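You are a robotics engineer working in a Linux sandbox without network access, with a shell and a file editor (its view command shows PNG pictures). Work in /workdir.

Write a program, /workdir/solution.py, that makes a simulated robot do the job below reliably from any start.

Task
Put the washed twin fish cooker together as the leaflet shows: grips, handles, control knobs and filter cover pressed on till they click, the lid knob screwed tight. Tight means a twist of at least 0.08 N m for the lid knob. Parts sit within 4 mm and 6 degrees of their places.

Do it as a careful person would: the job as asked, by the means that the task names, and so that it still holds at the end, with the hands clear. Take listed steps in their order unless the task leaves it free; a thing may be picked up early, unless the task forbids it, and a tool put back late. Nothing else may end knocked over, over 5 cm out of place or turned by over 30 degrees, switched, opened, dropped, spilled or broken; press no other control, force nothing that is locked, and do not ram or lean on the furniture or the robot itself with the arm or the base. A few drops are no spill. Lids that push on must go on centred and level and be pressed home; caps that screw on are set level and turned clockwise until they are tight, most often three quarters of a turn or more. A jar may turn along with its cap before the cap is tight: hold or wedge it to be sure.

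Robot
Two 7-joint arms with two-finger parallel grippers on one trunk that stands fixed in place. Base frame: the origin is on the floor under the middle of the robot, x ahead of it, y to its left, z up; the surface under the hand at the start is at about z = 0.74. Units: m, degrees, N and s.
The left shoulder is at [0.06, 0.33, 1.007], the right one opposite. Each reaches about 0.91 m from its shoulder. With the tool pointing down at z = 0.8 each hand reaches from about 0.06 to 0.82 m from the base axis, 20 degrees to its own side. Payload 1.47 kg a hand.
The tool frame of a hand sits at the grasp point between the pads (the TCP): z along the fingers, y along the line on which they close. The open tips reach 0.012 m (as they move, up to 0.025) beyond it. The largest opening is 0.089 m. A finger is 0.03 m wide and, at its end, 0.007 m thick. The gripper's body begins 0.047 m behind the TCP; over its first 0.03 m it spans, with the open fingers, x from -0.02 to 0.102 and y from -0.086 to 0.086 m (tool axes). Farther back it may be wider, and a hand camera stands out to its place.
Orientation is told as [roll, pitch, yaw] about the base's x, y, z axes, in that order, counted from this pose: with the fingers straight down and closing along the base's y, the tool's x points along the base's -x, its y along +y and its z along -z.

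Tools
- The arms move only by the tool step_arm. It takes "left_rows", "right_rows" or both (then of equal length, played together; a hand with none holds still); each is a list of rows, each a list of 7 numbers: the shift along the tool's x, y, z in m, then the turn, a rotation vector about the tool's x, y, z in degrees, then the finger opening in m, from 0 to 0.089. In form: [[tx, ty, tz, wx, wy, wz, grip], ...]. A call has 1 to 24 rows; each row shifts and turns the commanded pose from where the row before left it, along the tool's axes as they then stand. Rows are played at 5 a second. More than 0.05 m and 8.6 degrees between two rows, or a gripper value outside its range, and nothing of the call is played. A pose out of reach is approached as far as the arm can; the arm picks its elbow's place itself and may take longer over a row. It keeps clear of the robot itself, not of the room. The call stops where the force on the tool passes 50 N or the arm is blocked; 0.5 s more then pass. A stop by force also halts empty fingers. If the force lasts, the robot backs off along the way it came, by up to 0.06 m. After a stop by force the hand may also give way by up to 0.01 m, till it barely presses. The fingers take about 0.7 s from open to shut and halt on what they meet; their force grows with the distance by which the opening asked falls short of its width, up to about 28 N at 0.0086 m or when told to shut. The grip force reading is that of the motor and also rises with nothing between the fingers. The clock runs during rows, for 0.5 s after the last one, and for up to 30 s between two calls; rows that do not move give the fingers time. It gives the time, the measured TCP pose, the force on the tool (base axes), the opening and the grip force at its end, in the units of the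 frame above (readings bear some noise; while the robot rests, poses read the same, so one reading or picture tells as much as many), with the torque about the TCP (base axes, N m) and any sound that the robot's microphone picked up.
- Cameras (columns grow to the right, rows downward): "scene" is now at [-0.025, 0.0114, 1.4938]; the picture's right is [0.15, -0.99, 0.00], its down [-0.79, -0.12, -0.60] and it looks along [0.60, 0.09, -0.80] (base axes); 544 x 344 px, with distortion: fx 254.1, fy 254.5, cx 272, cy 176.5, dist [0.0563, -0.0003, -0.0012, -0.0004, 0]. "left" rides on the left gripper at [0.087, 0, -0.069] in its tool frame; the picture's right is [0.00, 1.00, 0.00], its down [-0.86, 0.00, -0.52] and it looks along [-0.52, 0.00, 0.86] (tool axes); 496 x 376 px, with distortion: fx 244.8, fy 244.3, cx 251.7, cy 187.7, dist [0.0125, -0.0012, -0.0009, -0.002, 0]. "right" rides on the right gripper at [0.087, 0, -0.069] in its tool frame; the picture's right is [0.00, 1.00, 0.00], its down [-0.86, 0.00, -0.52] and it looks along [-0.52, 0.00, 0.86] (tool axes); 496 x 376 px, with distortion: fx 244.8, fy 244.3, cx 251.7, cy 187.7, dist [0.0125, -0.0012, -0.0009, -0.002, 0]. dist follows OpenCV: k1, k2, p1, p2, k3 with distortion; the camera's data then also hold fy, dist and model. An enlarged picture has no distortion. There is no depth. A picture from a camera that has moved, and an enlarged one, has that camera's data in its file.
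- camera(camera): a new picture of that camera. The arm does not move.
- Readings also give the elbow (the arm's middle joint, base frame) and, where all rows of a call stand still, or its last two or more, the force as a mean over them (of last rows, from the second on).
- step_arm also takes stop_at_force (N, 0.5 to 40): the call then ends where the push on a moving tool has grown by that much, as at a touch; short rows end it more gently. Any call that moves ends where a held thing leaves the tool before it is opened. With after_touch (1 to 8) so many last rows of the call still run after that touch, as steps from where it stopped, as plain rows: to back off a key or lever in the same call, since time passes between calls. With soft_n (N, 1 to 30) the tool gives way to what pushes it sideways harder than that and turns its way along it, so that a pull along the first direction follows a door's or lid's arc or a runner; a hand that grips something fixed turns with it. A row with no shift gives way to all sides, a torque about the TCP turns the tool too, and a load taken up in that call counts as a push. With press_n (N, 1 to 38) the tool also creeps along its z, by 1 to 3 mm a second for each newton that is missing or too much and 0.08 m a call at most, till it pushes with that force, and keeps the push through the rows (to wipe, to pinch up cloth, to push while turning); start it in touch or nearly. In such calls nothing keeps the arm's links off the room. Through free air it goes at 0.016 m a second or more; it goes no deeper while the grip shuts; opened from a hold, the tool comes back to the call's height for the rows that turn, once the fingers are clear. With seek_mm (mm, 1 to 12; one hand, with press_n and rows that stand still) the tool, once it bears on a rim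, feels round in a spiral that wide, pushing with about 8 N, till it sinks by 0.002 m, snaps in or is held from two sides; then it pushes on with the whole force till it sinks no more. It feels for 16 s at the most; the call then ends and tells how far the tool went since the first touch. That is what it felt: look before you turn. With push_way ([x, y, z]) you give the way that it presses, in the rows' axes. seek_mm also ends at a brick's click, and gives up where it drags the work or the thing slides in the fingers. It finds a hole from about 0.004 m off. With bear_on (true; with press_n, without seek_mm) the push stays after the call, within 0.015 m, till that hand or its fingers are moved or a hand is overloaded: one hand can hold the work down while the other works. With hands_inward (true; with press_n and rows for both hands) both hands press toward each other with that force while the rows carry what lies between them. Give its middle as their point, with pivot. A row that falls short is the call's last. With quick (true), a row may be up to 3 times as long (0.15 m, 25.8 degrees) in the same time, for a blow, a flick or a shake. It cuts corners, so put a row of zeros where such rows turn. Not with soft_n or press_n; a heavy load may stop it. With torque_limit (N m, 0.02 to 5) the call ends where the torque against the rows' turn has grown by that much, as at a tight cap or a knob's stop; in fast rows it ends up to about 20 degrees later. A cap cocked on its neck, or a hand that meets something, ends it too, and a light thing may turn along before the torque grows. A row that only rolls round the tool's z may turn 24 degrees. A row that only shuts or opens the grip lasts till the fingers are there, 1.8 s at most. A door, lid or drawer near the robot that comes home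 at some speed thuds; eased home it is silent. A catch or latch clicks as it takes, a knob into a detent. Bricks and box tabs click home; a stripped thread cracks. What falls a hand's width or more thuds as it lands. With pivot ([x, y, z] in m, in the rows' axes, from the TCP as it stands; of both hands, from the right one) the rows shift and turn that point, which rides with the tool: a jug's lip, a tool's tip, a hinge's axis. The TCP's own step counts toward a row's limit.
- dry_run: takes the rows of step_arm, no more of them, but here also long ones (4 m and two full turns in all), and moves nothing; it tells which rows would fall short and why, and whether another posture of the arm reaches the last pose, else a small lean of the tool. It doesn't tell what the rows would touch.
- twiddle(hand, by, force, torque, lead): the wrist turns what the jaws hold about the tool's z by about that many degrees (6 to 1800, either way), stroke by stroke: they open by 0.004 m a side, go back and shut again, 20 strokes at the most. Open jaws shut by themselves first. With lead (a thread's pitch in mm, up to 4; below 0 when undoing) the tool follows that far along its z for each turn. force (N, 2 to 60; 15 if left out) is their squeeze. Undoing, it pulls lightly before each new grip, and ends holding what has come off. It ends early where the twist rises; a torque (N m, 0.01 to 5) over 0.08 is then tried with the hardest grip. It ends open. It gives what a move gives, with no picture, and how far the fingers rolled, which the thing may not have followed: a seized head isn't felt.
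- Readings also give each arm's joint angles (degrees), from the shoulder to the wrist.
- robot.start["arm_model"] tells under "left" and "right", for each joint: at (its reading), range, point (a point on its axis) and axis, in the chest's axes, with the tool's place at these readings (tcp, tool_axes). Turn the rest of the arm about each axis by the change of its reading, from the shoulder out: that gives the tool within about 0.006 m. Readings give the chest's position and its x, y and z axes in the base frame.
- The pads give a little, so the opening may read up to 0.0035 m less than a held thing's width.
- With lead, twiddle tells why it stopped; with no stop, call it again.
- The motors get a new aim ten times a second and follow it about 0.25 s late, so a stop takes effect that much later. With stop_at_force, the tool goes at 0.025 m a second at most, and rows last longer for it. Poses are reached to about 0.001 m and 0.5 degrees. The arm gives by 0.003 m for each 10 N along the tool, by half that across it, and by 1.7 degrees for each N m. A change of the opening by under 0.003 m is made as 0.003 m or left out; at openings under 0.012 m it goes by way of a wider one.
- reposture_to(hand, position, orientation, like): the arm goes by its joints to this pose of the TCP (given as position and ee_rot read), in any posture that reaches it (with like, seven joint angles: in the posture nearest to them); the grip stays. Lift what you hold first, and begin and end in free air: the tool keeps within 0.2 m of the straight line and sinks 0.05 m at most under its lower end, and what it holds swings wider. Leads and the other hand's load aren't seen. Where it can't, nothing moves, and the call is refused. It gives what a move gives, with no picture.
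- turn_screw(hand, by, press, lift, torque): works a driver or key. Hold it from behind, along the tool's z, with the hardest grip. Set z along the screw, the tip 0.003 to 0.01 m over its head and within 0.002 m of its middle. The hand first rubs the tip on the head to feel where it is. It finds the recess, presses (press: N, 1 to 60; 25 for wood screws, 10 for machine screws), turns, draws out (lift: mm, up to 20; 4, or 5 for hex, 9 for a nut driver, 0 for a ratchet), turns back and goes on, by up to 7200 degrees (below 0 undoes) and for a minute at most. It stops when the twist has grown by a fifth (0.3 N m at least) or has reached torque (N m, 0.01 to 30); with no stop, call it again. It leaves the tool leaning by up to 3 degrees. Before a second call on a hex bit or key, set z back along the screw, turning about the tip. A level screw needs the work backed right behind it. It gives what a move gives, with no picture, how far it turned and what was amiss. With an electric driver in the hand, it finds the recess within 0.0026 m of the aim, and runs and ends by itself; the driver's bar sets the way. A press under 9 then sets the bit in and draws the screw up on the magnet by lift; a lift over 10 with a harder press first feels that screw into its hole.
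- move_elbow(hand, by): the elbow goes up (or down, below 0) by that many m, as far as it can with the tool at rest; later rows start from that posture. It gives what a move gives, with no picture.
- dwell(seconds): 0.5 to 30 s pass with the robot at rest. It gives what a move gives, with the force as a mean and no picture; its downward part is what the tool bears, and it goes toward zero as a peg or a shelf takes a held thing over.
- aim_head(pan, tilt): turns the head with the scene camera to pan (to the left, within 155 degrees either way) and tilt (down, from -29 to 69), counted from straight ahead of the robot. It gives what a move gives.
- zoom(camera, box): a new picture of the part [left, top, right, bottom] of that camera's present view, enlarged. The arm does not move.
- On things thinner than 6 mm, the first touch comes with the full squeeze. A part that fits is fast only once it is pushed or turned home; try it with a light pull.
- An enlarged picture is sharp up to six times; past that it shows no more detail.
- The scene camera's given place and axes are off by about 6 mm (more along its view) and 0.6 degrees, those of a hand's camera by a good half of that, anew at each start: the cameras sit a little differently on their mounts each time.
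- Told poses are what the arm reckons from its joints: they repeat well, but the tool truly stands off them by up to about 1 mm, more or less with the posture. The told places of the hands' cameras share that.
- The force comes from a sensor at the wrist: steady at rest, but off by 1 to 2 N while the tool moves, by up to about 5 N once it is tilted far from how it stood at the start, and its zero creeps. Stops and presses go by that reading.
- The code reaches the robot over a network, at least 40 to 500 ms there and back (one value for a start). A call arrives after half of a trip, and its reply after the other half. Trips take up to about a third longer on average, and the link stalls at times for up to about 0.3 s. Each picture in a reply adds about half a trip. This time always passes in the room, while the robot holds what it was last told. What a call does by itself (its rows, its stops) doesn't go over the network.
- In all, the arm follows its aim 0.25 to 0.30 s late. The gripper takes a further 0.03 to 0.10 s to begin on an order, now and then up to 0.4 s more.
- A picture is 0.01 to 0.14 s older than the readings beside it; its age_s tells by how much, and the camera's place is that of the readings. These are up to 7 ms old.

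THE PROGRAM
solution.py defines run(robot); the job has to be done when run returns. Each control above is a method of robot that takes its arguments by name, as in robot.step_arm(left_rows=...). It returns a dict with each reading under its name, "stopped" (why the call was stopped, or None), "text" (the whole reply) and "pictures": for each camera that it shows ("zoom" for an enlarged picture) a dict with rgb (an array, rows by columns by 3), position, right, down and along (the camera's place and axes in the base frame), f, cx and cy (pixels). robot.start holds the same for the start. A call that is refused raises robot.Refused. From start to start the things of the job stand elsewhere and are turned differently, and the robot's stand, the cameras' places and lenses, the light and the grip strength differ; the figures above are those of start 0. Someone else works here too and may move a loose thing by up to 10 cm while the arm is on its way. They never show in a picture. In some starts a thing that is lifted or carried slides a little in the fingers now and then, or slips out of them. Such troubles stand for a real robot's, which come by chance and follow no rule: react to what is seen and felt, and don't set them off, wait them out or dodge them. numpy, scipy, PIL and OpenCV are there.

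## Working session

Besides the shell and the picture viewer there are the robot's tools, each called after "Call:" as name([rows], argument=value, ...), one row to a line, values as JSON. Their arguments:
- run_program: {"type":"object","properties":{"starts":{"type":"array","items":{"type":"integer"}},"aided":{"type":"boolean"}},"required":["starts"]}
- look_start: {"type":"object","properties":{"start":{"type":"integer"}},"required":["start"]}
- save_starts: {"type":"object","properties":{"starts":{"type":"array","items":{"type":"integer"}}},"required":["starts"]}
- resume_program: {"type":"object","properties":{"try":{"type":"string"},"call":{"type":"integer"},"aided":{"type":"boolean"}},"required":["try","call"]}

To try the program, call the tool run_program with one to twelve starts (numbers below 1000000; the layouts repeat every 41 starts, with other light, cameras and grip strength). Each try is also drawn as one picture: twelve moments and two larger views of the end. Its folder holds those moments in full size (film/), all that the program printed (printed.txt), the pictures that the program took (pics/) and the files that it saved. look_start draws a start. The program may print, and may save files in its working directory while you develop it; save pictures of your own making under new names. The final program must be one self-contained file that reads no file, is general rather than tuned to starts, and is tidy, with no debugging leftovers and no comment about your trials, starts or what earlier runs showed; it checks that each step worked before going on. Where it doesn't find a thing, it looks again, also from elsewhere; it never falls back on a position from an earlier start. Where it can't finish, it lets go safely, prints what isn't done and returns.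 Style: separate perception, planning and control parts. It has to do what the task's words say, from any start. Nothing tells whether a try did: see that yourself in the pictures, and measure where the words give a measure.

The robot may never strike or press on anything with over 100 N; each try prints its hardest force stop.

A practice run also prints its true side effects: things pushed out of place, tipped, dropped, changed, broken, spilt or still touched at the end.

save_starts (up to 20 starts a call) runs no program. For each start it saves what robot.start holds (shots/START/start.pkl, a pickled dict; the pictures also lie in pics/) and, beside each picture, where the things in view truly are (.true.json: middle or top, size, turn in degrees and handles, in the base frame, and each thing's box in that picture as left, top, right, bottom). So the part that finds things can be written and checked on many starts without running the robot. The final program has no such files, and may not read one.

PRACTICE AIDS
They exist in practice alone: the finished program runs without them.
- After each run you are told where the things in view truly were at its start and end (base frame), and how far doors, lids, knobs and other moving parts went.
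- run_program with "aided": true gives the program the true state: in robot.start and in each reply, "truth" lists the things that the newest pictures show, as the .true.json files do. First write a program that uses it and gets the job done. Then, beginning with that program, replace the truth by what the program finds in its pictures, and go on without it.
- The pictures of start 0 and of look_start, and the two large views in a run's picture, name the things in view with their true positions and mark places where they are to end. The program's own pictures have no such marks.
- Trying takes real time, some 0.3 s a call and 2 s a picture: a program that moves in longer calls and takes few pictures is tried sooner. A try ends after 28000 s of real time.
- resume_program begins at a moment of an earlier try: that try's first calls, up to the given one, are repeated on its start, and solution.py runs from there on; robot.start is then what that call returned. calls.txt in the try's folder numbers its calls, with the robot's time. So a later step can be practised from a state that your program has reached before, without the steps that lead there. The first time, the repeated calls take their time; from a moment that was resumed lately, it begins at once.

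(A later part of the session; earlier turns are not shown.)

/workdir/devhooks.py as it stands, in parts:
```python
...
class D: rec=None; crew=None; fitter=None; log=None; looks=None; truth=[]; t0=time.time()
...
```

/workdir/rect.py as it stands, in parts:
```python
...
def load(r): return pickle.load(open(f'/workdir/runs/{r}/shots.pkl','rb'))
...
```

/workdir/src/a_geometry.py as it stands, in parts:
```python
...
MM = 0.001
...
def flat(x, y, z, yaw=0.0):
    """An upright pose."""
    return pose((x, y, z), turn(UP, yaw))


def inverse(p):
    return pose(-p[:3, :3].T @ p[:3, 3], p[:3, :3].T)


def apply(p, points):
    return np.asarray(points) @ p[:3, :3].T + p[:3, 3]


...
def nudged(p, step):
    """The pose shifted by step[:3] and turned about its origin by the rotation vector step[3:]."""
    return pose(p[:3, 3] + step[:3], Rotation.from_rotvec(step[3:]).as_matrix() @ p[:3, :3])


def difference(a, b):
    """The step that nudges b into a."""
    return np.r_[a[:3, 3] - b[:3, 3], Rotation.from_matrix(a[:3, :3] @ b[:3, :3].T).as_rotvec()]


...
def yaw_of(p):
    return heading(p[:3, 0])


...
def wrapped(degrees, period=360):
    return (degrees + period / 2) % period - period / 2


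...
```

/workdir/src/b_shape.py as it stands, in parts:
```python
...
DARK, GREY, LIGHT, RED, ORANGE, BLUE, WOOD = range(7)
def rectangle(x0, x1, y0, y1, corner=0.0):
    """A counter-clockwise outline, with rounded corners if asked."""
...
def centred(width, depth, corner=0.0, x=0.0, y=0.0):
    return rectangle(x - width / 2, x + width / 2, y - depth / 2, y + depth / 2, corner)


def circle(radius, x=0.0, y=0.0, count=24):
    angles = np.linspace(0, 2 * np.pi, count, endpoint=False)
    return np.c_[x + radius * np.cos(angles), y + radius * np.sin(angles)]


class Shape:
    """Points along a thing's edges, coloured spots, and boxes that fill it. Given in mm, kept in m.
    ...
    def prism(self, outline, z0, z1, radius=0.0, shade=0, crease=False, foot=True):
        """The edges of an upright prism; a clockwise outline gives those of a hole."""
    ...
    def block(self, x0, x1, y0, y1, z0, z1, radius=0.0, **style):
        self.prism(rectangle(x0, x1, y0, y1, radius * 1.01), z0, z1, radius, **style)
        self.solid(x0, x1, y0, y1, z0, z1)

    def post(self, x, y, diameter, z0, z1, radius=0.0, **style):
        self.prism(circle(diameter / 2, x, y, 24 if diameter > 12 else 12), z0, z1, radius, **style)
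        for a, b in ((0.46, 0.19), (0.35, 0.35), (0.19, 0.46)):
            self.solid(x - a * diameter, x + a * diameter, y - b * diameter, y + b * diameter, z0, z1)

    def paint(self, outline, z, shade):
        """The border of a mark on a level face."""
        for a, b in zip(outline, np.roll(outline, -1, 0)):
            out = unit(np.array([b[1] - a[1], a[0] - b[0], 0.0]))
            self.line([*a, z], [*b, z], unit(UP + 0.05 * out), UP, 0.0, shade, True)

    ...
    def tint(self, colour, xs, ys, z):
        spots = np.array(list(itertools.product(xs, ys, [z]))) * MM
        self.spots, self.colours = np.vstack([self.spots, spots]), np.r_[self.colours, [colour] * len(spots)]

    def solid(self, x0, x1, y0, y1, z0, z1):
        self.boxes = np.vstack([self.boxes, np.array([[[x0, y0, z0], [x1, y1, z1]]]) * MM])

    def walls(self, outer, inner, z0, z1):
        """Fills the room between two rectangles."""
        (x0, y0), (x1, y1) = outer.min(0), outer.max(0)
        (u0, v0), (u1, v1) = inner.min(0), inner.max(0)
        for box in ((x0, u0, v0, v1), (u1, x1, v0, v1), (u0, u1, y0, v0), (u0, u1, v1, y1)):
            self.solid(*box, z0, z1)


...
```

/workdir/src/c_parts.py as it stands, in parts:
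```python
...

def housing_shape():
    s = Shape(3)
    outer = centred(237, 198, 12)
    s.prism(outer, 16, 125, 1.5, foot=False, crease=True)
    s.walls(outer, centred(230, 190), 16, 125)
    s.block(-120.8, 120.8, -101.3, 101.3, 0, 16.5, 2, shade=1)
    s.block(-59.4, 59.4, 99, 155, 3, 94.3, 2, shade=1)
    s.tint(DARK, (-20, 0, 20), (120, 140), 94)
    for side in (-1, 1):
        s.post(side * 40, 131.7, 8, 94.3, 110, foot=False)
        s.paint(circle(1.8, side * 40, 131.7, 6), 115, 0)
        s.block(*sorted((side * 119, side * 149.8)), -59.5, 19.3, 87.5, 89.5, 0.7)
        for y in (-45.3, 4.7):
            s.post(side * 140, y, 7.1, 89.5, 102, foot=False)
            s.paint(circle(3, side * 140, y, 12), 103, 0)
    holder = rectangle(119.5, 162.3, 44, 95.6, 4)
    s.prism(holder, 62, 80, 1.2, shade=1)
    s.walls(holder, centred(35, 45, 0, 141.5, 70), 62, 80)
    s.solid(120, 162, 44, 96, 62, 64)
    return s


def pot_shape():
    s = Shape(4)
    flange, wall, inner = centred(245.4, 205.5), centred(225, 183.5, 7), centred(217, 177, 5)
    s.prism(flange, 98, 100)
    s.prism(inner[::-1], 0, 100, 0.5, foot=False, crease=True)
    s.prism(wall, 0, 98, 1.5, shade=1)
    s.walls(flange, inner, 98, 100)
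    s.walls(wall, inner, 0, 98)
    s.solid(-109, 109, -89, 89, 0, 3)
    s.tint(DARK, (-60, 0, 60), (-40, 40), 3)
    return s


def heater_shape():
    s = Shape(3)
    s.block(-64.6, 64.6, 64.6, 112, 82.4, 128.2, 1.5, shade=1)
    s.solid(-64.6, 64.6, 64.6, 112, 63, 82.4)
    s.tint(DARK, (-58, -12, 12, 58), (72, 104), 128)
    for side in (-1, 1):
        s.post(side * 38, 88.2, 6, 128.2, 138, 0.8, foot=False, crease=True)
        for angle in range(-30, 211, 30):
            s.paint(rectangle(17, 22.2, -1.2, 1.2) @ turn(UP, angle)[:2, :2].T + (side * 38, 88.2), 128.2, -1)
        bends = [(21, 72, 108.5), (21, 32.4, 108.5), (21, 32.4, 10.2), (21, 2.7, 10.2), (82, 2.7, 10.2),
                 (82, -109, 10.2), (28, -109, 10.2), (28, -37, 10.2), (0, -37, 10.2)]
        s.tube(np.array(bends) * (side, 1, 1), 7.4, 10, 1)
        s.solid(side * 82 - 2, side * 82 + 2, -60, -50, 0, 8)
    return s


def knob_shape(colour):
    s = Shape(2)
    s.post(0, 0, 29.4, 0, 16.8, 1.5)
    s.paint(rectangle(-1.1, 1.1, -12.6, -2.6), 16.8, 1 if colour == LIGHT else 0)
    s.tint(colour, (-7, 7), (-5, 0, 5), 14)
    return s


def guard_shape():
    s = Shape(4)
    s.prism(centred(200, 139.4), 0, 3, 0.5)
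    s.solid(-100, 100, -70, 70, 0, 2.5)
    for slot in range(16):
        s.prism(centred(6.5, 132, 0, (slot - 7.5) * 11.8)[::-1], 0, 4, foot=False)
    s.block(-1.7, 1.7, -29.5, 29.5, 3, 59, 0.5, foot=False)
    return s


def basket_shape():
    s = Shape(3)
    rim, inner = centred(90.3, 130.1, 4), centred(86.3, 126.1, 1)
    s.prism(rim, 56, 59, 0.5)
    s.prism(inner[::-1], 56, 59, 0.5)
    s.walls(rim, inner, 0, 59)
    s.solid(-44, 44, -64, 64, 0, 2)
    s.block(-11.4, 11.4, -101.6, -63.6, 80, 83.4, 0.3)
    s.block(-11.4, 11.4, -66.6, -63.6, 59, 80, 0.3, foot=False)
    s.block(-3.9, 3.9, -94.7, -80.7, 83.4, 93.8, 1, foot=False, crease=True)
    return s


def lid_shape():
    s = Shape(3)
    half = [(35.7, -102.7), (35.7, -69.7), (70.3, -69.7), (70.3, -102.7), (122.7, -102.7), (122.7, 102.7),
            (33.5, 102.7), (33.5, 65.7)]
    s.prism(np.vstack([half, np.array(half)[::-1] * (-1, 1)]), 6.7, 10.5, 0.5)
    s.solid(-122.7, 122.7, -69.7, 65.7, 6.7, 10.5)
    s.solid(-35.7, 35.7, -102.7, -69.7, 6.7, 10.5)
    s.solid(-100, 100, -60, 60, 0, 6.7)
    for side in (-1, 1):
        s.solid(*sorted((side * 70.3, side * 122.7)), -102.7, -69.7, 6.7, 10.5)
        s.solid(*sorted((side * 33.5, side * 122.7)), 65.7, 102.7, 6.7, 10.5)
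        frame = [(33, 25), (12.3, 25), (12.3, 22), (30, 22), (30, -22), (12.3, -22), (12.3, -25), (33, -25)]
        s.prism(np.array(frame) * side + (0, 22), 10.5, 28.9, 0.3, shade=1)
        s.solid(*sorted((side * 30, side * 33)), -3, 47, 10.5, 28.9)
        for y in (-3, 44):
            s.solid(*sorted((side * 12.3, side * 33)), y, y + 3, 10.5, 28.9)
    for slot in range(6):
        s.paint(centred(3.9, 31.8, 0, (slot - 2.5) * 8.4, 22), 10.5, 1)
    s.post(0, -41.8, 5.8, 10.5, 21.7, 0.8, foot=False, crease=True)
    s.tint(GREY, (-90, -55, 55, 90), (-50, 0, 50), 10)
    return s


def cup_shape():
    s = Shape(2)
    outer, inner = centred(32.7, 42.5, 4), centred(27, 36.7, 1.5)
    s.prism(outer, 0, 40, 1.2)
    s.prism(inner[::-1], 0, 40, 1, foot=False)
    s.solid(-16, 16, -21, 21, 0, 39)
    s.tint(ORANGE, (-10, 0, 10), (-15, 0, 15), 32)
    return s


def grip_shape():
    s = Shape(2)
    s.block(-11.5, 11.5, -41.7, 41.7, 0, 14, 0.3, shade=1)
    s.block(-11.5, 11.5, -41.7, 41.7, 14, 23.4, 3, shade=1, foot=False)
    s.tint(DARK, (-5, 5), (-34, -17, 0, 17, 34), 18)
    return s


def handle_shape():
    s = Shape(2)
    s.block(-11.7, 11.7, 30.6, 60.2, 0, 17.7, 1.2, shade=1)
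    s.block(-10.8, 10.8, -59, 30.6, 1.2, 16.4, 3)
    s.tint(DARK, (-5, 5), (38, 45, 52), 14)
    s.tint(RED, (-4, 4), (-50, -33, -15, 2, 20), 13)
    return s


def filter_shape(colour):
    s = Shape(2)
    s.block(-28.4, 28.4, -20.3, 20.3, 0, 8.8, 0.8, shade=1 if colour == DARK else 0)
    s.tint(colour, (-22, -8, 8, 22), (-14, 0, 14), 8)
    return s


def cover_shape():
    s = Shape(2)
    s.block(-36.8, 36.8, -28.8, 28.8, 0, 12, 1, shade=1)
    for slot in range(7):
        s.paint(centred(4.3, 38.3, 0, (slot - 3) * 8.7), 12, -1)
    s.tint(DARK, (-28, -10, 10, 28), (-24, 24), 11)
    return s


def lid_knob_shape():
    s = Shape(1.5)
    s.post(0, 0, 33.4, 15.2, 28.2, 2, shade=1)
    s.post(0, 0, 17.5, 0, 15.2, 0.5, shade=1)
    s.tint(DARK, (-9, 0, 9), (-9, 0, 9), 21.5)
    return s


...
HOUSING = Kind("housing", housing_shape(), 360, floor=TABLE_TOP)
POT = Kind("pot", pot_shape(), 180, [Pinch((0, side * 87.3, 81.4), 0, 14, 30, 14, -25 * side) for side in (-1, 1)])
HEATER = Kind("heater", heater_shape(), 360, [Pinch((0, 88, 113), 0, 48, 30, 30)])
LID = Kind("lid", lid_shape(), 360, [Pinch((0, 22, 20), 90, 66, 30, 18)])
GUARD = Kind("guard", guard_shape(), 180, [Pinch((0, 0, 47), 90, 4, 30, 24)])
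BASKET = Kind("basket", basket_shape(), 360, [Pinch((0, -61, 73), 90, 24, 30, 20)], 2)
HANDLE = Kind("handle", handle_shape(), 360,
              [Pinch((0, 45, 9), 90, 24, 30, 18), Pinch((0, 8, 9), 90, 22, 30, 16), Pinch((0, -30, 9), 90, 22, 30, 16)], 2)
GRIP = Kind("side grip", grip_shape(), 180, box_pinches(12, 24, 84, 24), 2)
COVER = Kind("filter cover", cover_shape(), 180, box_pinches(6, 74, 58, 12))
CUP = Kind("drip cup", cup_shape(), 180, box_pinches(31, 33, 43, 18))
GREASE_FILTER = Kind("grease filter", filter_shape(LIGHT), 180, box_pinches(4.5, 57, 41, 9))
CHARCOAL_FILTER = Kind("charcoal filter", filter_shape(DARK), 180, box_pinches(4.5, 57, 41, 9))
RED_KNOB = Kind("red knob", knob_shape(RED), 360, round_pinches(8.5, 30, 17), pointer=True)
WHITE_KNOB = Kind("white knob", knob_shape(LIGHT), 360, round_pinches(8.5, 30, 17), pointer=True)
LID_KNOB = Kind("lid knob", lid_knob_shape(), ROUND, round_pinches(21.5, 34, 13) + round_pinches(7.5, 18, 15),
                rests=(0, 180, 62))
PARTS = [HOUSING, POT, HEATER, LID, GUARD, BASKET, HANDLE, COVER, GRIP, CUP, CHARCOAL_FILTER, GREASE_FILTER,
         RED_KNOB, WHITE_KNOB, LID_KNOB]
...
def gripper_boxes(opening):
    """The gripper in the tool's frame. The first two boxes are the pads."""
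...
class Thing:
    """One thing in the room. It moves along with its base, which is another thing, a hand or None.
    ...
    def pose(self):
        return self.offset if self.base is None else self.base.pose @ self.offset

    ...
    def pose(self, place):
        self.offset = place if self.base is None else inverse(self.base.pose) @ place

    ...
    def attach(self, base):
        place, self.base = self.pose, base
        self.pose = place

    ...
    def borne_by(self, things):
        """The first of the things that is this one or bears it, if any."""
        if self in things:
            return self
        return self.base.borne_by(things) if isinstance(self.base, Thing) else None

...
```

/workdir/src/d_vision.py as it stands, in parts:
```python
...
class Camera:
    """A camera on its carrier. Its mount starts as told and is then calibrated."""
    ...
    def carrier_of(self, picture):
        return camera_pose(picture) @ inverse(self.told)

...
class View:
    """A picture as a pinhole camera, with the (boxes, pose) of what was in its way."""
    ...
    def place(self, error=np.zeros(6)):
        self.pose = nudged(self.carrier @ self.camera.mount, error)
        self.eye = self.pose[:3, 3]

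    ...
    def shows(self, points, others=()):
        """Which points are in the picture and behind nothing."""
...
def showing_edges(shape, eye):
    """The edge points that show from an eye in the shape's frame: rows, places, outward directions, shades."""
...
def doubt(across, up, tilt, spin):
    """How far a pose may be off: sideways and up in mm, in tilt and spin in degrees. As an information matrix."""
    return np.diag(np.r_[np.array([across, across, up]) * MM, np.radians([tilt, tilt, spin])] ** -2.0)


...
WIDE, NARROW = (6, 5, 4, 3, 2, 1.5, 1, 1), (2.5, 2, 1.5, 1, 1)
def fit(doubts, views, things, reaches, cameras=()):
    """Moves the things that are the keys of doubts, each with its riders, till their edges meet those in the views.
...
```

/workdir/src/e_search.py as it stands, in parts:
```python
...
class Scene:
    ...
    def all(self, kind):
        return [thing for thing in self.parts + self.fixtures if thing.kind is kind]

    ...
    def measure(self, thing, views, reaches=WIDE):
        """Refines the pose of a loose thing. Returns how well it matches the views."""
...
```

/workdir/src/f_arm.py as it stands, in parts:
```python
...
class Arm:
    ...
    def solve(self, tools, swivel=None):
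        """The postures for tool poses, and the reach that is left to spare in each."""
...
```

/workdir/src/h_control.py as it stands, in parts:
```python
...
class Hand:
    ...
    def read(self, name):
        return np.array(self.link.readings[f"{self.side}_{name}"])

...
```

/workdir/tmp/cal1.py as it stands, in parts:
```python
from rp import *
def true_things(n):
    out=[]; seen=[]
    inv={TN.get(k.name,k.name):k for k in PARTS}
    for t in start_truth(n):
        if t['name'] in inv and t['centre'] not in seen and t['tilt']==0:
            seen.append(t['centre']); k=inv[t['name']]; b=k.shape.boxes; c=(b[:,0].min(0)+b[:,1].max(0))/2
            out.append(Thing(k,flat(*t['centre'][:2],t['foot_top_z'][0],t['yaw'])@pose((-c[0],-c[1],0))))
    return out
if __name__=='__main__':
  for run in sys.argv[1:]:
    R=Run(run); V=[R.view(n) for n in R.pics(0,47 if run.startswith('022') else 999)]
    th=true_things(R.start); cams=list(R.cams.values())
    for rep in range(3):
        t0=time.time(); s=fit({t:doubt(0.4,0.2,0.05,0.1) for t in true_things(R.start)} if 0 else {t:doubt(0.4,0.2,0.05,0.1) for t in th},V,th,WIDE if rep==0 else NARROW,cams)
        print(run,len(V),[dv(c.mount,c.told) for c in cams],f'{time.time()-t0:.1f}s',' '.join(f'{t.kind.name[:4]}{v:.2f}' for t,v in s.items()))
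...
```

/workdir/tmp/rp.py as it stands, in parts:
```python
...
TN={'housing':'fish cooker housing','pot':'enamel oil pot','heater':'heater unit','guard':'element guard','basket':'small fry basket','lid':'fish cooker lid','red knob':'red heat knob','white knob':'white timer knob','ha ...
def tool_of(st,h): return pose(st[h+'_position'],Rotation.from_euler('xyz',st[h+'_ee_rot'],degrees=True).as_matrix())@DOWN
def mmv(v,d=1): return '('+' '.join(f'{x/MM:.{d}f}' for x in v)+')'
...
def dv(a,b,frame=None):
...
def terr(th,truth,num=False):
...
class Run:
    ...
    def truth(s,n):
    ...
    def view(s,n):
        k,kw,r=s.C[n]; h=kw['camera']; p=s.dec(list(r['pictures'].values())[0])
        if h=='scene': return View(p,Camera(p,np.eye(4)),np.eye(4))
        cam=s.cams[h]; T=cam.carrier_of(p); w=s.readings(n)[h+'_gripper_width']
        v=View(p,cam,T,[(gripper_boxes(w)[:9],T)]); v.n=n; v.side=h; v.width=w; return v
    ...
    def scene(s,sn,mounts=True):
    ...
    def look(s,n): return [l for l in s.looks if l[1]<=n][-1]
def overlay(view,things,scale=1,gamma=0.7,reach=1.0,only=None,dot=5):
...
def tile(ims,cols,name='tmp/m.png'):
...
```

```bash
cd /workdir/tmp && cat > dims.py <<'E'
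"""fits the float literals (>=2, tied by value) of the shape functions in src/c_parts.py"""
from cal1 import *
import rp,re as _re
SRC=open('/workdir/src/c_parts.py').read()
FN={HOUSING:('housing_shape',''),POT:('pot_shape',''),HEATER:('heater_shape',''),LID:('lid_shape',''),GUARD:('guard_shape',''),BASKET:('basket_shape',''),HANDLE:('handle_shape',''),GRIP:('grip_shape',''),COVER:('cover_shape',''),CUP:('cup_shape',''),GREASE_FILTER:('filter_shape','LIGHT'),CHARCOAL_FILTER:('filter_shape','DARK'),RED_KNOB:('knob_shape','RED'),WHITE_KNOB:('knob_shape','LIGHT'),LID_KNOB:('lid_knob_shape','')}
LIT=_re.compile(r'(?<!slot - )(?<![\w.])(\d+\.\d+)')
def text(fn): return _re.search(rf'def {fn}\(.*?return s\n',SRC,_re.S).group(0)
def params(fn): return [x for x in dict.fromkeys(LIT.findall(text(fn))) if float(x)>=2]
def build(kind,val):
    fn,arg=FN[kind]; ns=dict(vars(rp)); exec(LIT.sub(lambda m:repr(float(val.get((fn,m.group(1)),m.group(1)))),text(fn)),ns); return eval(f'{fn}({arg})',ns)
def shot_views(run,idx=None):
    S=pickle.load(open(f'/workdir/runs/{run}/shots.pkl','rb')); cams={}; V=[]
    for i,c in enumerate(S):
        h=c['cam']
        if h not in cams:
            cams[h]=Camera(c,tool_of(c['st'],h)); cams[h].told[:3,3]=(0.087,0,-0.069)
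        if idx is None or i in idx:
            T=cams[h].carrier_of(c); v=View(c,cams[h],T,[(gripper_boxes(c['st'][h+'_gripper_width'])[:9],T)]); v.n=i; v.truth=c['truth']; V.append(v)
    return V,cams
class IdxEdges(Edges):
    def __init__(s,thing,view,others):
        sh=thing.kind.shape; full=sh.rows; sh.rows=np.c_[full,np.arange(len(full))]; place=thing.pose
        rows,points,across,shades=showing_edges(sh,apply(inverse(place),view.eye)); sh.rows=full
        keep=view.shows(apply(place,points),[o for o in others if o is not thing])
        s.thing,s.view=thing,view; s.local,s.along,s.across,s.shades=points[keep],rows[keep,3:6],across[keep],shades[keep]; s.idx=rows[keep,15].astype(int)
def dimfit(groups,kinds,reaches=(2,2,1.5,1.5,1,1,0.8,0.8),far=0.42,sd=1.5,quiet=False):
    """groups: (views, things, doubts)"""
    P=[(fn,p) for fn in dict.fromkeys(FN[k][0] for k in kinds) for p in params(fn)]; p0=np.array([float(p) for _,p in P])
    doubts={t:d for g in groups for t,d in g[2].items()}; cams=list(dict.fromkeys(v.camera for g in groups for v in g[0]))
    spots={}; 
    for g in groups:
        for v in g[0]: v.spot=spots.setdefault((id(v.camera),*np.round(v.carrier[:3,3]/0.002)),None) or spots.__setitem__((id(v.camera),*np.round(v.carrier[:3,3]/0.002)),v) or v
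    vs=list(dict.fromkeys(v.spot for g in groups for v in g[0]))
    un=[*doubts,*cams,*vs]; col={u:np.arange(6*i,6*i+6) for i,u in enumerate(un)}; n0=6*len(un)
    prior=block_diag(*doubts.values(),*[doubt(3,3,0.4,0.4)]*len(cams),*[doubt(0.35,0.35,0.05,0.05)]*len(vs),np.eye(len(P))/sd**2)
    st={t:t.pose for t in doubts}; x=np.zeros(len(prior))
    for c in cams: x[col[c]]=difference(c.mount,c.told)
    for reach in reaches:
        val=dict(zip(P,p0+x[n0:])); der={}
        for k in kinds:
            k.shape=build(k,val); ix=[i for i,p in enumerate(P) if p[0]==FN[k][0]]; D=[]
            for i in ix:
                r=build(k,val|{P[i]:val[P[i]]+1e-4}).rows
                D.append((r-k.shape.rows)[:,[0,1,2,12]]/1e-4 if r.shape==k.shape.rows.shape else np.zeros((len(k.shape.rows),4)))
            der[k]=(np.array(ix,int)+n0,np.array(D).reshape(len(ix),len(k.shape.rows),4))
        H=prior.copy(); b=-prior@x; stats={}
        for views,things,ds in groups:
            for v in views:
                v.place(x[col[v.spot]])
                for t in things:
                    be=t.borne_by(ds)
                    if not be or np.linalg.norm(t.middle-v.eye)>far: continue
                    e=IdxEdges(t,v,things)
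                    if len(e.local)<5: continue
                    pts,g,o,tr=e.measure(reach*MM); Jv=-np.c_[g,np.cross(pts-v.eye,g)]
                    J=[np.c_[g,np.cross(pts-be.pose[:3,3],g)],Jv,(Jv.reshape(-1,3)@v.carrier[:3,:3]).reshape(-1,6)]; ix=[col[be],col[v.spot],col[v.camera]]
                    if t.kind in der:
                        gl=g@t.pose[:3,:3]; gl=np.c_[gl,(gl*e.across).sum(1)]; J.append((der[t.kind][1][:,e.idx]*gl).sum(2).T); ix.append(der[t.kind][0])
                    J=np.hstack(J); ix=np.concatenate(ix); w=tr*(0.4 if v.whole else 1)
                    H[np.ix_(ix,ix)]+=J.T@(J*w[:,None]); b[ix]+=J.T@(w*o); stats.setdefault(t.kind.name,[]).append(tr)
        x+=np.linalg.solve(H,b)
        for t in doubts: t.pose=nudged(st[t],x[col[t]])
        for c in cams: c.mount=nudged(c.told,x[col[c]])
    for g in groups:
        for v in g[0]: v.place(x[col[v.spot]])
    err=np.sqrt(np.diag(np.linalg.inv(H)))[n0:]; val=dict(zip(P,p0+x[n0:]))
    for k in kinds: k.shape=build(k,val)
    for fn in dict.fromkeys(f for f,_ in P): print(fn,' '.join(f"{p[1]}>{val[p]:.1f}{'?'*int(min(e/0.3,3))}" for p,e in zip(P,err) if p[0]==fn))
    print([dv(c.mount,c.told) for c in cams]); print({k[:6]:round(np.concatenate(v).mean(),2).item() for k,v in stats.items()})
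    return val
def write(val):
    s=open('/workdir/src/c_parts.py').read()
    for fn in dict.fromkeys(f for f,_ in val):
        old=text(fn); new=LIT.sub(lambda m:f'{val[fn,m.group(1)]:.1f}' if (fn,m.group(1)) in val else m.group(1),old); assert old in s; s=s.replace(old,new)
    open('/workdir/src/c_parts.py','w').write(s)
def on_floor(th): return {t:doubt(1.5,0.1,0.03,0.7) for t in th}
def from_truth(T):
    inv={TN.get(k.name,k.name):k for k in PARTS}; out=[]
    for t in (T['things'] if isinstance(T,dict) else T):
        if t['name'] in inv and t['tilt']==0:
            k=inv[t['name']]; b=k.shape.boxes; c=(b[:,0].min(0)+b[:,1].max(0))/2
            out.append(Thing(k,flat(*t['centre'][:2],t['foot_top_z'][0],t['yaw'])@pose((-c[0],-c[1],0))))
    return out
E
cd /workdir && python3 - <<'E'
import re
s=open('src/c_parts.py').read()
old=re.search(r'def housing_shape.*?return s\n',s,re.S).group(0)
new='''def housing_shape():
    s = Shape(3)
    outer, inner = centred(238.0, 198.5, 6), centred(232.0, 192.5, 4)
    s.prism(outer, 16, 125, 1.2, foot=False, crease=True)
    s.prism(inner[::-1], 20, 125, 1.2, foot=False, crease=True)
    s.walls(outer, inner, 16, 125)
    s.block(-121.0, 121.0, -101.5, 101.5, 0, 16.5, 2, shade=1)
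    s.block(-59.6, 59.6, 99, 155.5, 3, 94.5, 2, shade=1)
    s.tint(DARK, (-20, 0, 20), (120, 140), 94)
    for side in (-1, 1):
        s.post(side * 40.0, 132.0, 8.0, 94.5, 110, foot=False)
        s.paint(circle(1.8, side * 40.0, 132.0, 6), 115.0, 0)
        s.block(*sorted((side * 119, side * 150.0)), -60.0, 20.0, 84.0, 90.0, 0.7, crease=True)
        for y in (-45.0, 5.0):
            s.post(side * 140.0, y, 7.0, 90.0, 103.0, 0.5, foot=False, crease=True)
    holder, hollow = rectangle(119.5, 162.8, 44.0, 96.0, 4), rectangle(123.5, 159.0, 47.5, 92.5, 1.5)
    s.prism(holder, 62.0, 80.0, 1.2, shade=1)
    s.prism(hollow[::-1], 64, 80.0, 0.5, foot=False, crease=True)
    s.walls(holder, hollow, 62.0, 80.0)
    s.solid(120, 162, 44, 96, 62, 64)
    return s
'''
open('src/c_parts.py','w').write(s.replace(old,new))
E
cd tmp && cat > df1.py <<'E'
from dims import *
def groups():
    V,c=shot_views('007_start0'); th=true_things(0)+[Thing(COVER,flat(.740,-.279,.748,0)),Thing(LID_KNOB,flat(.689,-.347,.748,0))]
    c['left'].mount=nudged(c['left'].told,np.r_[-0.6e-3,-0.5e-3,3.4e-3,0,0,0]); c['right'].mount=nudged(c['right'].told,np.r_[1e-3,1e-3,1e-3,0,0,0])
    fit(on_floor(th),V[::2],th,WIDE,list(c.values()))
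    R=Run('022_start0'); cl=c['left']; W=[]
    for n in (35,39,43,47,51,56,114,165):
        v=R.view(n); v.carrier=v.carrier@v.camera.told@inverse(cl.told); v.camera=cl; v.place(); W.append(v)
    G=[(V+W[:6],th,on_floor(th))]
    V,c=shot_views('008_start4',range(5,38)); T={}
    for v in V:
        for t in (v.truth['things'] if isinstance(v.truth,dict) else v.truth): T[t['name'],round(t['centre'][0],2)]=t
    th=from_truth(list(T.values())); c['left'].mount=nudged(c['left'].told,np.r_[3.5e-3,1e-3,-3e-3,np.radians([-.2,.4,.4])])
    fit(on_floor(th),V,th,WIDE,list(c.values()))
    return G+[(V,th,on_floor(th))]
if __name__=='__main__':
    G=groups(); val=dimfit(G,[HOUSING]); pickle.dump(val,open('val.pkl','wb'))
    V,th,_=G[0]; h=[t for t in th if t.kind is HOUSING]
    tile([overlay(V[i],th,0.9,only=h,reach=0.7) for i in (7,9,12,14,17,20)],3); print(V[7].size)
E
time python3 df1.py
```

```text
housing_shape 238.0>237.3 198.5>198.7 232.0>230.0 192.5>191.6 121.0>121.1 101.5>101.8 16.5>16.7?? 59.6>59.6 155.5>155.3 94.5>94.1? 40.0>40.2 132.0>131.8 8.0>8.4 115.0>115.0? 150.0>149.9 60.0>59.4 20.0>18.8 84.0>82.5 90.0>90.4 45.0>46.1 5.0>3.9 140.0>140.4 7.0>7.2 103.0>103.7? 119.5>119.4 162.8>162.3 44.0>43.7 96.0>95.6 123.5>123.7? 159.0>159.8 47.5>47.1 92.5>93.3 62.0>61.6? 80.0>80.2
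['(-0.0 -1.3 4.4)[-0.1 0.1 0.1]', '(2.2 0.8 0.8)[-0.3 0.2 0.2]', '(6.7 0.5 -1.5)[-0.1 0.4 0.3]']
{'housin': 0.44999998807907104, 'heater': 0.6600000262260437, 'handle': 0.8600000143051147, 'lid': 0.8299999833106995, 'grease': 0.800000011920929, 'drip c': 0.7900000214576721, 'side g': 0.800000011920929, 'pot': 0.7699999809265137, 'white ': 0.6399999856948853, 'basket': 0.550000011920929, 'charco': 0.8799999952316284, 'guard': 0.47999998927116394, 'filter': 0.8999999761581421, 'lid kn': 0.699999988079071}
[496 375]
real	0m29.381s
user	0m35.909s
sys	0m0.558s
```

View /workdir/tmp/m.png

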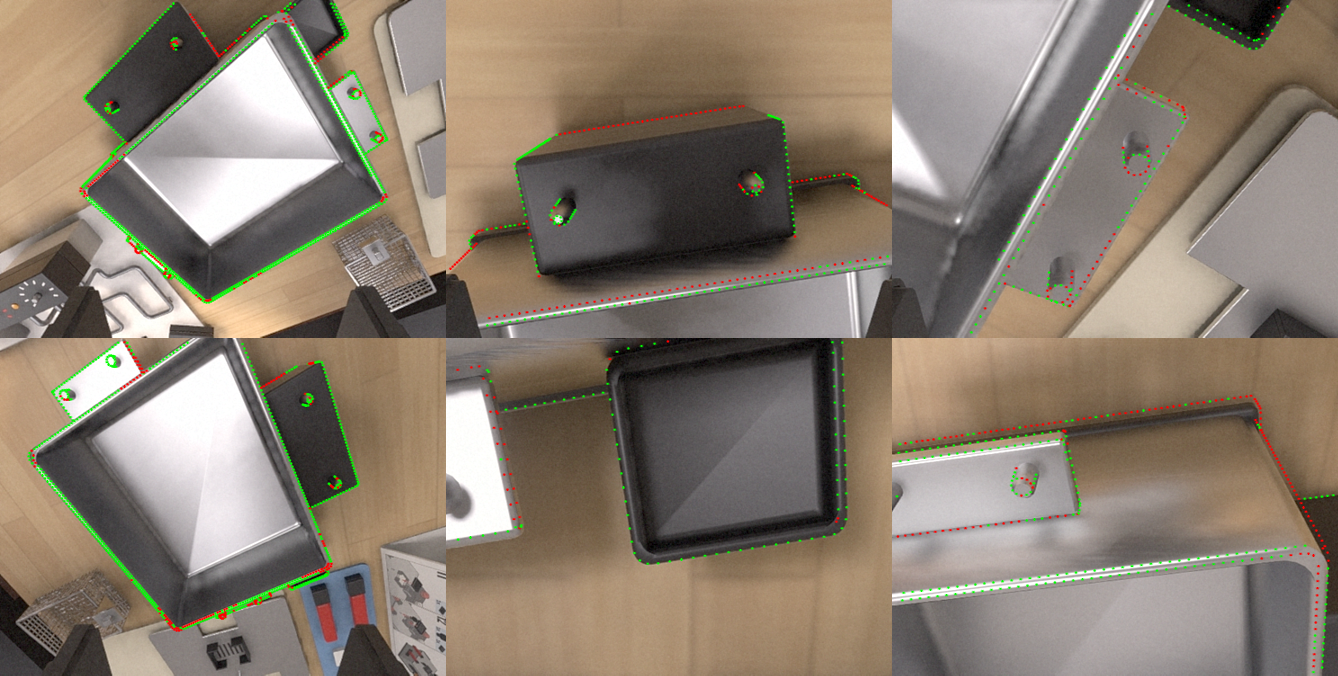

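```bash
cd /workdir && python3 - <<'E'
import re
s=open('src/c_parts.py').read()
old=re.search(r'def housing_shape.*?return s\n',s,re.S).group(0)
new='''def housing_shape():
    s = Shape(3)
    outer, inner = centred(237.6, 198.4, 6), centred(230.2, 191.0, 4)
    s.prism(outer, 16, 125, 1.2, foot=False, crease=True)
    s.prism(inner[::-1], 20, 125, 1.2, foot=False, crease=True)
    s.walls(outer, inner, 16, 125)
    s.block(-121.1, 121.1, -101.7, 101.7, 0, 16.5, 2, shade=1)
    s.block(-59.6, 59.6, 99, 155.4, 3, 94.3, 2, shade=1)
    s.tint(DARK, (-20, 0, 20), (120, 140), 94)
    for side in (-1, 1):
        s.post(side * 40.1, 131.8, 8.3, 94.3, 110, foot=False)
        s.paint(circle(1.8, side * 40.1, 131.8, 6), 115.0, 0)
        s.block(*sorted((side * 119, side * 149.9)), -59.5, 19.1, 83.0, 90.2, 0.7, crease=True)
        for y in (-45.5, 4.5):
            s.post(side * 140.2, y, 7.2, 90.2, 103.5, 0.5, foot=False, crease=True)
    holder, hollow = rectangle(119.5, 162.4, 43.9, 95.8, 4), rectangle(123.7, 159.8, 47.1, 93.2, 1.5)
    s.prism(holder, 61.7, 80.1, 1.2, shade=1)
    s.prism(hollow[::-1], 64, 80.1, 0.5, foot=False, crease=True)
    s.walls(holder, hollow, 61.7, 80.1)
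    s.solid(120, 162, 44, 96, 62, 64)
    return s
'''
open('src/c_parts.py','w').write(s.replace(old,new))
E
cd tmp && cat > g1.py <<'E'
from cal1 import *
R=Run('022_start0')
ref=nudged(R.cams['left'].told,np.r_[np.array([-0.1,-0.7,4.4])*MM,np.radians([-0.1,0,0.1])])
rng=np.random.default_rng(0)
for tag,n,vs,sn in R.looks:
    if not tag.startswith('gauge'): continue
    S=R.scene(sn); R.cams['left'].mount=ref; v=R.view(vs[0][0]); tr=R.truth(vs[0][0]); 
    H=S.all(HOUSING)[0]; tt=[t for t in tr if 'housing' in t['name']][0]; b=H.boxes; c=(b[:,0].min(0)+b[:,1].max(0))/2
    H0=flat(*tt['centre'][:2],0.74,tt['yaw'])@pose((-c[0],-c[1],0))
    out=[]
    for k in range(6):
        H.pose=H0@flat(*rng.normal(0,2*MM,2),0,rng.normal(0,0.7)) if k else H0
        s=fit({H:doubt(4,0.2,0.05,2)},[v],S.parts,WIDE)[H]; out.append((s,H.pose))
    print(n,tag,' '.join(f'{s:.2f}{mmv((inverse(H0)@p)[:2,3])}{wrapped(yaw_of(p)-yaw_of(H0)):.1f}' for s,p in out))
E
python3 g1.py
```

```text
66 gauge drip cup 0.54(-0.7 -0.9)0.5 0.54(-0.7 -0.9)0.5 0.54(-0.7 -0.9)0.5 0.53(-0.5 -0.8)0.4 0.54(-0.7 -0.9)0.5 0.53(-0.8 -0.9)0.5
71 gauge drip cup 0.46(0.6 -2.3)1.1 0.45(0.4 -1.9)0.9 0.46(0.6 -2.2)1.0 0.46(0.6 -2.5)1.1 0.46(0.6 -2.4)1.1 0.45(0.4 -2.1)0.9
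73 gauge drip cup 0.44(0.5 -2.3)1.0 0.45(-0.8 -0.7)0.3 0.44(0.6 -2.3)1.0 0.44(0.5 -2.2)1.0 0.44(0.7 -2.5)1.1 0.43(0.6 -2.2)1.0
77 gauge drip cup 0.44(0.7 -2.3)1.1 0.43(1.1 -1.0)1.0 0.44(0.7 -2.1)1.1 0.41(-0.2 -0.9)0.4 0.43(-0.6 -0.6)0.3 0.45(0.8 -2.5)1.2
85 gauge drip cup 0.43(0.3 -2.3)1.1 0.43(0.3 -2.4)1.1 0.43(0.2 -2.2)1.0 0.43(0.3 -2.3)1.1 0.32(-1.2 -0.1)0.1 0.43(0.4 -2.5)1.2
89 gauge drip cup 0.44(0.6 -2.7)1.3 0.41(0.3 -2.3)1.1 0.42(0.5 -2.5)1.2 0.41(0.3 -2.2)1.0 0.41(0.2 -1.9)0.9 0.44(0.7 -2.8)1.3
91 gauge drip cup 0.45(0.4 -2.3)1.1 0.44(0.4 -2.1)1.0 0.45(0.4 -2.3)1.1 0.45(0.4 -2.4)1.1 0.42(-0.0 -1.0)0.6 0.46(0.4 -2.4)1.1
95 gauge drip cup 0.51(1.5 -0.6)0.8 0.50(1.4 -0.7)0.8 0.42(-1.0 1.0)-0.2 0.51(1.5 -0.7)0.8 0.51(1.5 -0.7)0.8 0.51(1.5 -0.6)0.8
99 gauge drip cup 0.53(0.4 -0.9)0.3 0.54(0.4 -0.9)0.3 0.53(0.4 -0.9)0.3 0.53(0.4 -0.9)0.3 0.53(0.4 -1.0)0.3 0.53(0.4 -0.8)0.3
102 gauge drip cup 0.53(1.3 -0.6)0.7 0.54(1.4 -0.5)0.7 0.35(-2.6 4.2)-1.6 0.54(1.3 -0.6)0.7 0.51(1.2 -0.9)0.7 0.53(1.3 -0.7)0.7
110 gauge drip cup 0.50(-0.6 -0.5)0.1 0.50(-0.7 -0.5)0.0 0.50(-0.8 -0.5)0.0 0.50(-0.6 -0.6)0.1 0.50(-0.9 -0.5)-0.0 0.50(-0.7 -0.6)0.1
128 gauge side grip 0.38(2.6 2.1)0.2 0.38(2.7 2.2)0.2 0.41(3.0 2.4)0.3 0.41(2.7 2.4)0.3 0.38(2.8 2.1)0.2 0.40(2.9 2.2)0.3
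133 gauge side grip 0.45(3.3 1.9)-0.0 0.41(2.8 2.1)0.6 0.45(3.2 1.8)0.1 0.44(3.2 2.0)0.1 0.35(2.2 1.2)-0.6 0.46(3.3 1.7)-0.0
136 gauge side grip 0.45(3.1 1.6)0.2 0.46(3.3 1.3)0.1 0.45(3.1 1.7)0.3 0.29(1.4 0.8)1.6 0.46(3.2 1.4)0.1 0.29(1.4 0.9)1.5
141 gauge side grip 0.50(2.9 1.4)-0.0 0.50(2.9 1.5)-0.0 0.49(2.9 1.4)-0.0 0.50(2.9 1.4)-0.0 0.50(3.0 1.4)-0.1 0.49(2.9 1.5)0.0
144 gauge side grip 0.46(2.8 1.8)0.2 0.47(3.0 1.5)0.0 0.45(2.7 1.8)0.3 0.38(2.3 2.1)0.4 0.30(0.3 -0.6)-1.2 0.22(-1.2 -2.0)0.5
148 gauge side grip 0.45(3.1 1.9)0.2 0.45(3.3 2.0)0.2 0.45(3.2 2.3)0.3 0.45(3.2 2.3)0.3 0.43(3.0 2.1)0.3 0.45(3.2 1.9)0.2
159 gauge side grip 0.54(3.9 2.5)-0.4 0.54(3.9 2.4)-0.4 0.53(3.9 2.6)-0.4 0.50(3.7 2.3)-0.2 0.54(3.9 2.5)-0.4 0.52(3.9 2.3)-0.3
176 gauge side grip 0.42(-0.9 0.8)-0.3 0.37(1.8 0.7)-0.2 0.45(-1.3 0.9)-0.5 0.39(-1.1 -0.0)0.0 0.39(-1.0 -0.0)0.1 0.44(-1.4 0.9)-0.6
181 gauge side grip 0.46(0.5 -2.2)0.8 0.47(0.6 -2.4)0.8 0.45(0.3 -1.8)0.6 0.42(-0.0 -1.1)0.3 0.45(0.2 -1.7)0.6 0.47(0.6 -2.4)0.8
183 gauge side grip 0.47(0.5 -2.1)0.7 0.46(0.7 -2.1)0.7 0.33(-4.3 1.3)-0.8 0.48(0.5 -2.2)0.7 0.48(0.5 -2.2)0.7 0.48(0.6 -2.2)0.7
190 gauge side grip 0.44(-1.1 0.2)-0.2 0.44(-1.1 0.0)-0.1 0.44(-1.1 0.3)-0.2 0.44(-1.2 0.0)-0.1 0.43(-1.1 0.1)-0.1 0.44(-1.1 0.2)-0.2
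```

```bash
cd /workdir/tmp && cat > v1.py <<'E'
from cal1 import *
R=Run('022_start0')
ref=nudged(R.cams['left'].told,np.r_[np.array([-0.1,-0.7,4.4])*MM,np.radians([-0.1,0,0.1])]); ims=[]
for n in (133,159):
    sn=[l for l in R.looks if l[1]==n][0][3]
    S=R.scene(sn); R.cams['left'].mount=ref; v=R.view(n); tr=R.truth(n); 
    H=S.all(HOUSING)[0]; tt=[t for t in tr if 'housing' in t['name']][0]; b=H.boxes; c=(b[:,0].min(0)+b[:,1].max(0))/2; print(tt,[t for t in tr if 'grip' in t['name']],c)
    H.pose=flat(*tt['centre'][:2],0.74,tt['yaw'])@pose((-c[0],-c[1],0)); ims.append(overlay(v,S.parts,1.6,only=[H]))
    fit({H:doubt(4,0.2,0.05,2)},[v],S.parts,WIDE); ims.append(overlay(v,S.parts,1.6,only=[H]))
tile(ims,2)
E
python3 v1.py
```

```text
{'name': 'fish cooker housing', 'centre': [0.629, 0.268, 0.802], 'size': [0.313, 0.258, 0.125], 'yaw': -80.0, 'tilt': 0, 'foot_top_z': [0.74, 0.865]} [{'name': 'side grip', 'centre': [0.332, 0.593, 0.76], 'size': [0.024, 0.084, 0.024], 'yaw': -92.0, 'tilt': 0, 'foot_top_z': [0.748, 0.772]}, {'name': 'side grip', 'centre': [0.559, 0.399, 0.862], 'size': [0.024, 0.084, 0.024], 'yaw': -80.0, 'tilt': 8, 'foot_top_z': [0.849, 0.876]}] [0.00625 0.02685 0.0625 ]
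{'name': 'fish cooker housing', 'centre': [0.629, 0.268, 0.802], 'size': [0.313, 0.258, 0.125], 'yaw': -80.0, 'tilt': 0, 'foot_top_z': [0.74, 0.865]} [{'name': 'side grip', 'centre': [0.332, 0.593, 0.76], 'size': [0.024, 0.084, 0.024], 'yaw': -92.0, 'tilt': 0, 'foot_top_z': [0.748, 0.772]}, {'name': 'side grip', 'centre': [0.558, 0.403, 0.842], 'size': [0.024, 0.084, 0.024], 'yaw': -80.0, 'tilt': 0, 'foot_top_z': [0.83, 0.854]}] [0.00625 0.02685 0.0625 ]
```

View /workdir/tmp/m.png

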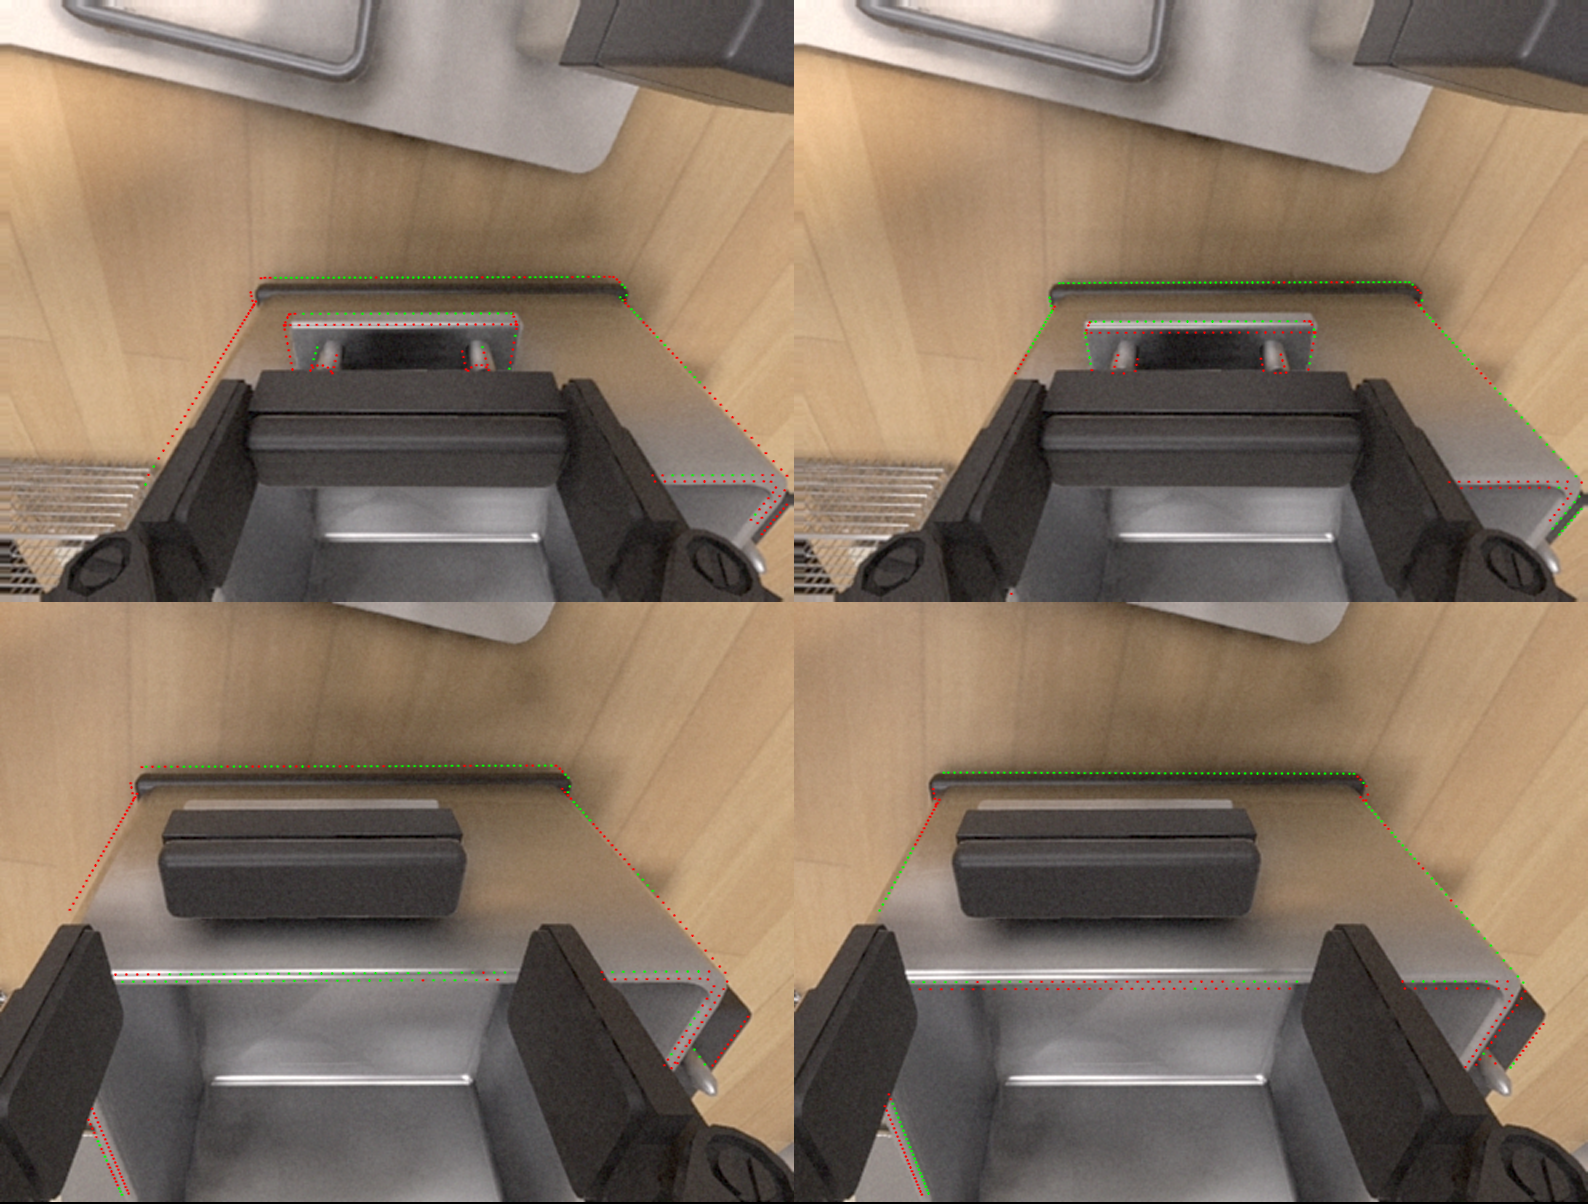

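```bash
cd /workdir && python3 - <<'E'
s=open('src/c_parts.py').read()
s=s.replace("s.block(-121.1, 121.1, -101.7, 101.7, 0, 16.5, 2, shade=1)","s.prism(centred(242.0, 203.0, 5), 6.0, 15.0, 2.5, shade=1)\n    s.solid(-120, 120, -100, 100, 0, 14)")
s=s.replace("s.block(-59.6, 59.6, 99, 155.4, 3, 94.3, 2, shade=1)","s.block(-59.6, 59.6, 99, 155.4, 8.0, 94.3, 2.0, shade=1)")
open('src/c_parts.py','w').write(s)
E
cd tmp && cat >> dims.py <<'E'
def truth_group(R,n,cam=None,kinds=None):
    sn=([l for l in R.looks if any(v[0]==n for v in l[2])] or [R.look(n)])[-1][3]; S=R.scene(sn,False); v=R.view(n); ds={}
    if cam: v.carrier=v.carrier@v.camera.told@inverse(cam.told); v.camera=cam; v.place()
    for t in S.parts: t.attach(None)
    for t in S.parts:
        c=[x for x in R.truth(n) if x['name']==TN.get(t.kind.name,t.kind.name)]
        if not c: continue
        b=t.boxes; m=(b[:,0].min(0)+b[:,1].max(0))/2; x=min(c,key=lambda x:np.linalg.norm(apply(t.pose,m)-x['centre']))
        if x['tilt']==0 and np.linalg.norm(apply(t.pose,m)-x['centre'])<0.012 and (kinds is None or t.kind in kinds):
            t.pose=flat(*x['centre'][:2],x['foot_top_z'][0],x['yaw'])@pose((-m[0],-m[1],0)); ds[t]=doubt(0.6,0.1 if x['foot_top_z'][0]<0.749 else 0.4,0.03 if x['foot_top_z'][0]<0.749 else 0.3,0.3)
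    return [v],S.parts,ds
E
cat > df2.py <<'E'
from df1 import *
G=groups(); R=Run('022_start0'); cl=G[0][0][0].camera
G+=[truth_group(R,n,cl,[HOUSING]) for n in (66,71,95,110,128,133,141,159,176,181,190)]
val=dimfit(G,[HOUSING],(3,2,2,1.5,1.5,1,1,0.8,0.8),sd=2.5); pickle.dump(val,open('val.pkl','wb'))
for g in G[2:]:
    for t in g[2]: print(g[0][0].n,terr(t,R.truth(g[0][0].n)),end='; ')
ims=[]
for g,i in((G[0],12),(G[0],20),(G[1],1),(G[1],6),(G[7],0),(G[9],0)): ims.append(overlay(g[0][i],g[1],1.05,only=[t for t in g[1] if t.kind is HOUSING],reach=0.7))
tile(ims,3)
E
time python3 df2.py
```

```text
housing_shape 237.6>236.7 198.4>197.5 230.2>229.7 191.0>189.4 242.0>242.7? 203.0>204.2? 6.0>6.4??? 15.0>16.9??? 2.5>3.8??? 59.6>59.0 155.4>155.2 8.0>3.6?? 94.3>94.4 2.0>0.5?? 40.1>40.2 131.8>132.0 8.3>8.4 115.0>115.7? 149.9>149.9 59.5>58.8 19.1>18.9 83.0>82.1 90.2>90.1 45.5>45.4 4.5>4.7 140.2>140.0 7.2>7.5 103.5>104.2? 119.5>119.1 162.4>162.1 43.9>44.4 95.8>96.2 123.7>123.4? 159.8>159.7 47.1>47.7 93.2>94.0 61.7>61.4? 80.1>80.3
['(0.0 -1.1 4.2)[-0.1 0.0 0.1]', '(2.3 0.8 0.8)[-0.3 0.2 0.2]', '(7.0 1.0 -1.4)[0.0 0.4 0.3]']
{'housin': 0.47999998927116394, 'heater': 0.6499999761581421, 'handle': 0.8600000143051147, 'lid': 0.8299999833106995, 'grease': 0.800000011920929, 'drip c': 0.7900000214576721, 'side g': 0.800000011920929, 'pot': 0.7699999809265137, 'white ': 0.6499999761581421, 'basket': 0.5400000214576721, 'charco': 0.8799999952316284, 'guard': 0.47999998927116394, 'filter': 0.8999999761581421, 'lid kn': 0.699999988079071}
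66 ERR(0.2 0.3 0.5)y0.4t0/0; 71 ERR(0.2 0.1 0.5)y0.3t0/0; 95 ERR(0.5 0.0 0.5)y0.3t0/0; 110 ERR(0.5 0.1 0.5)y0.1t0/0; 128 ERR(0.3 0.1 0.5)y-0.4t0/0; 133 ERR(0.2 0.1 0.5)y-0.2t0/0; 141 ERR(0.3 0.1 0.5)y-0.2t0/0; 159 ERR(0.1 0.1 0.5)y-0.2t0/0; 176 ERR(0.6 0.3 0.5)y-0.0t0/0; 181 ERR(0.3 -0.1 0.5)y0.1t0/0; 190 ERR(0.6 0.2 0.5)y0.2t0/0; 
real	0m37.549s
user	0m46.193s
sys	0m0.522s
```

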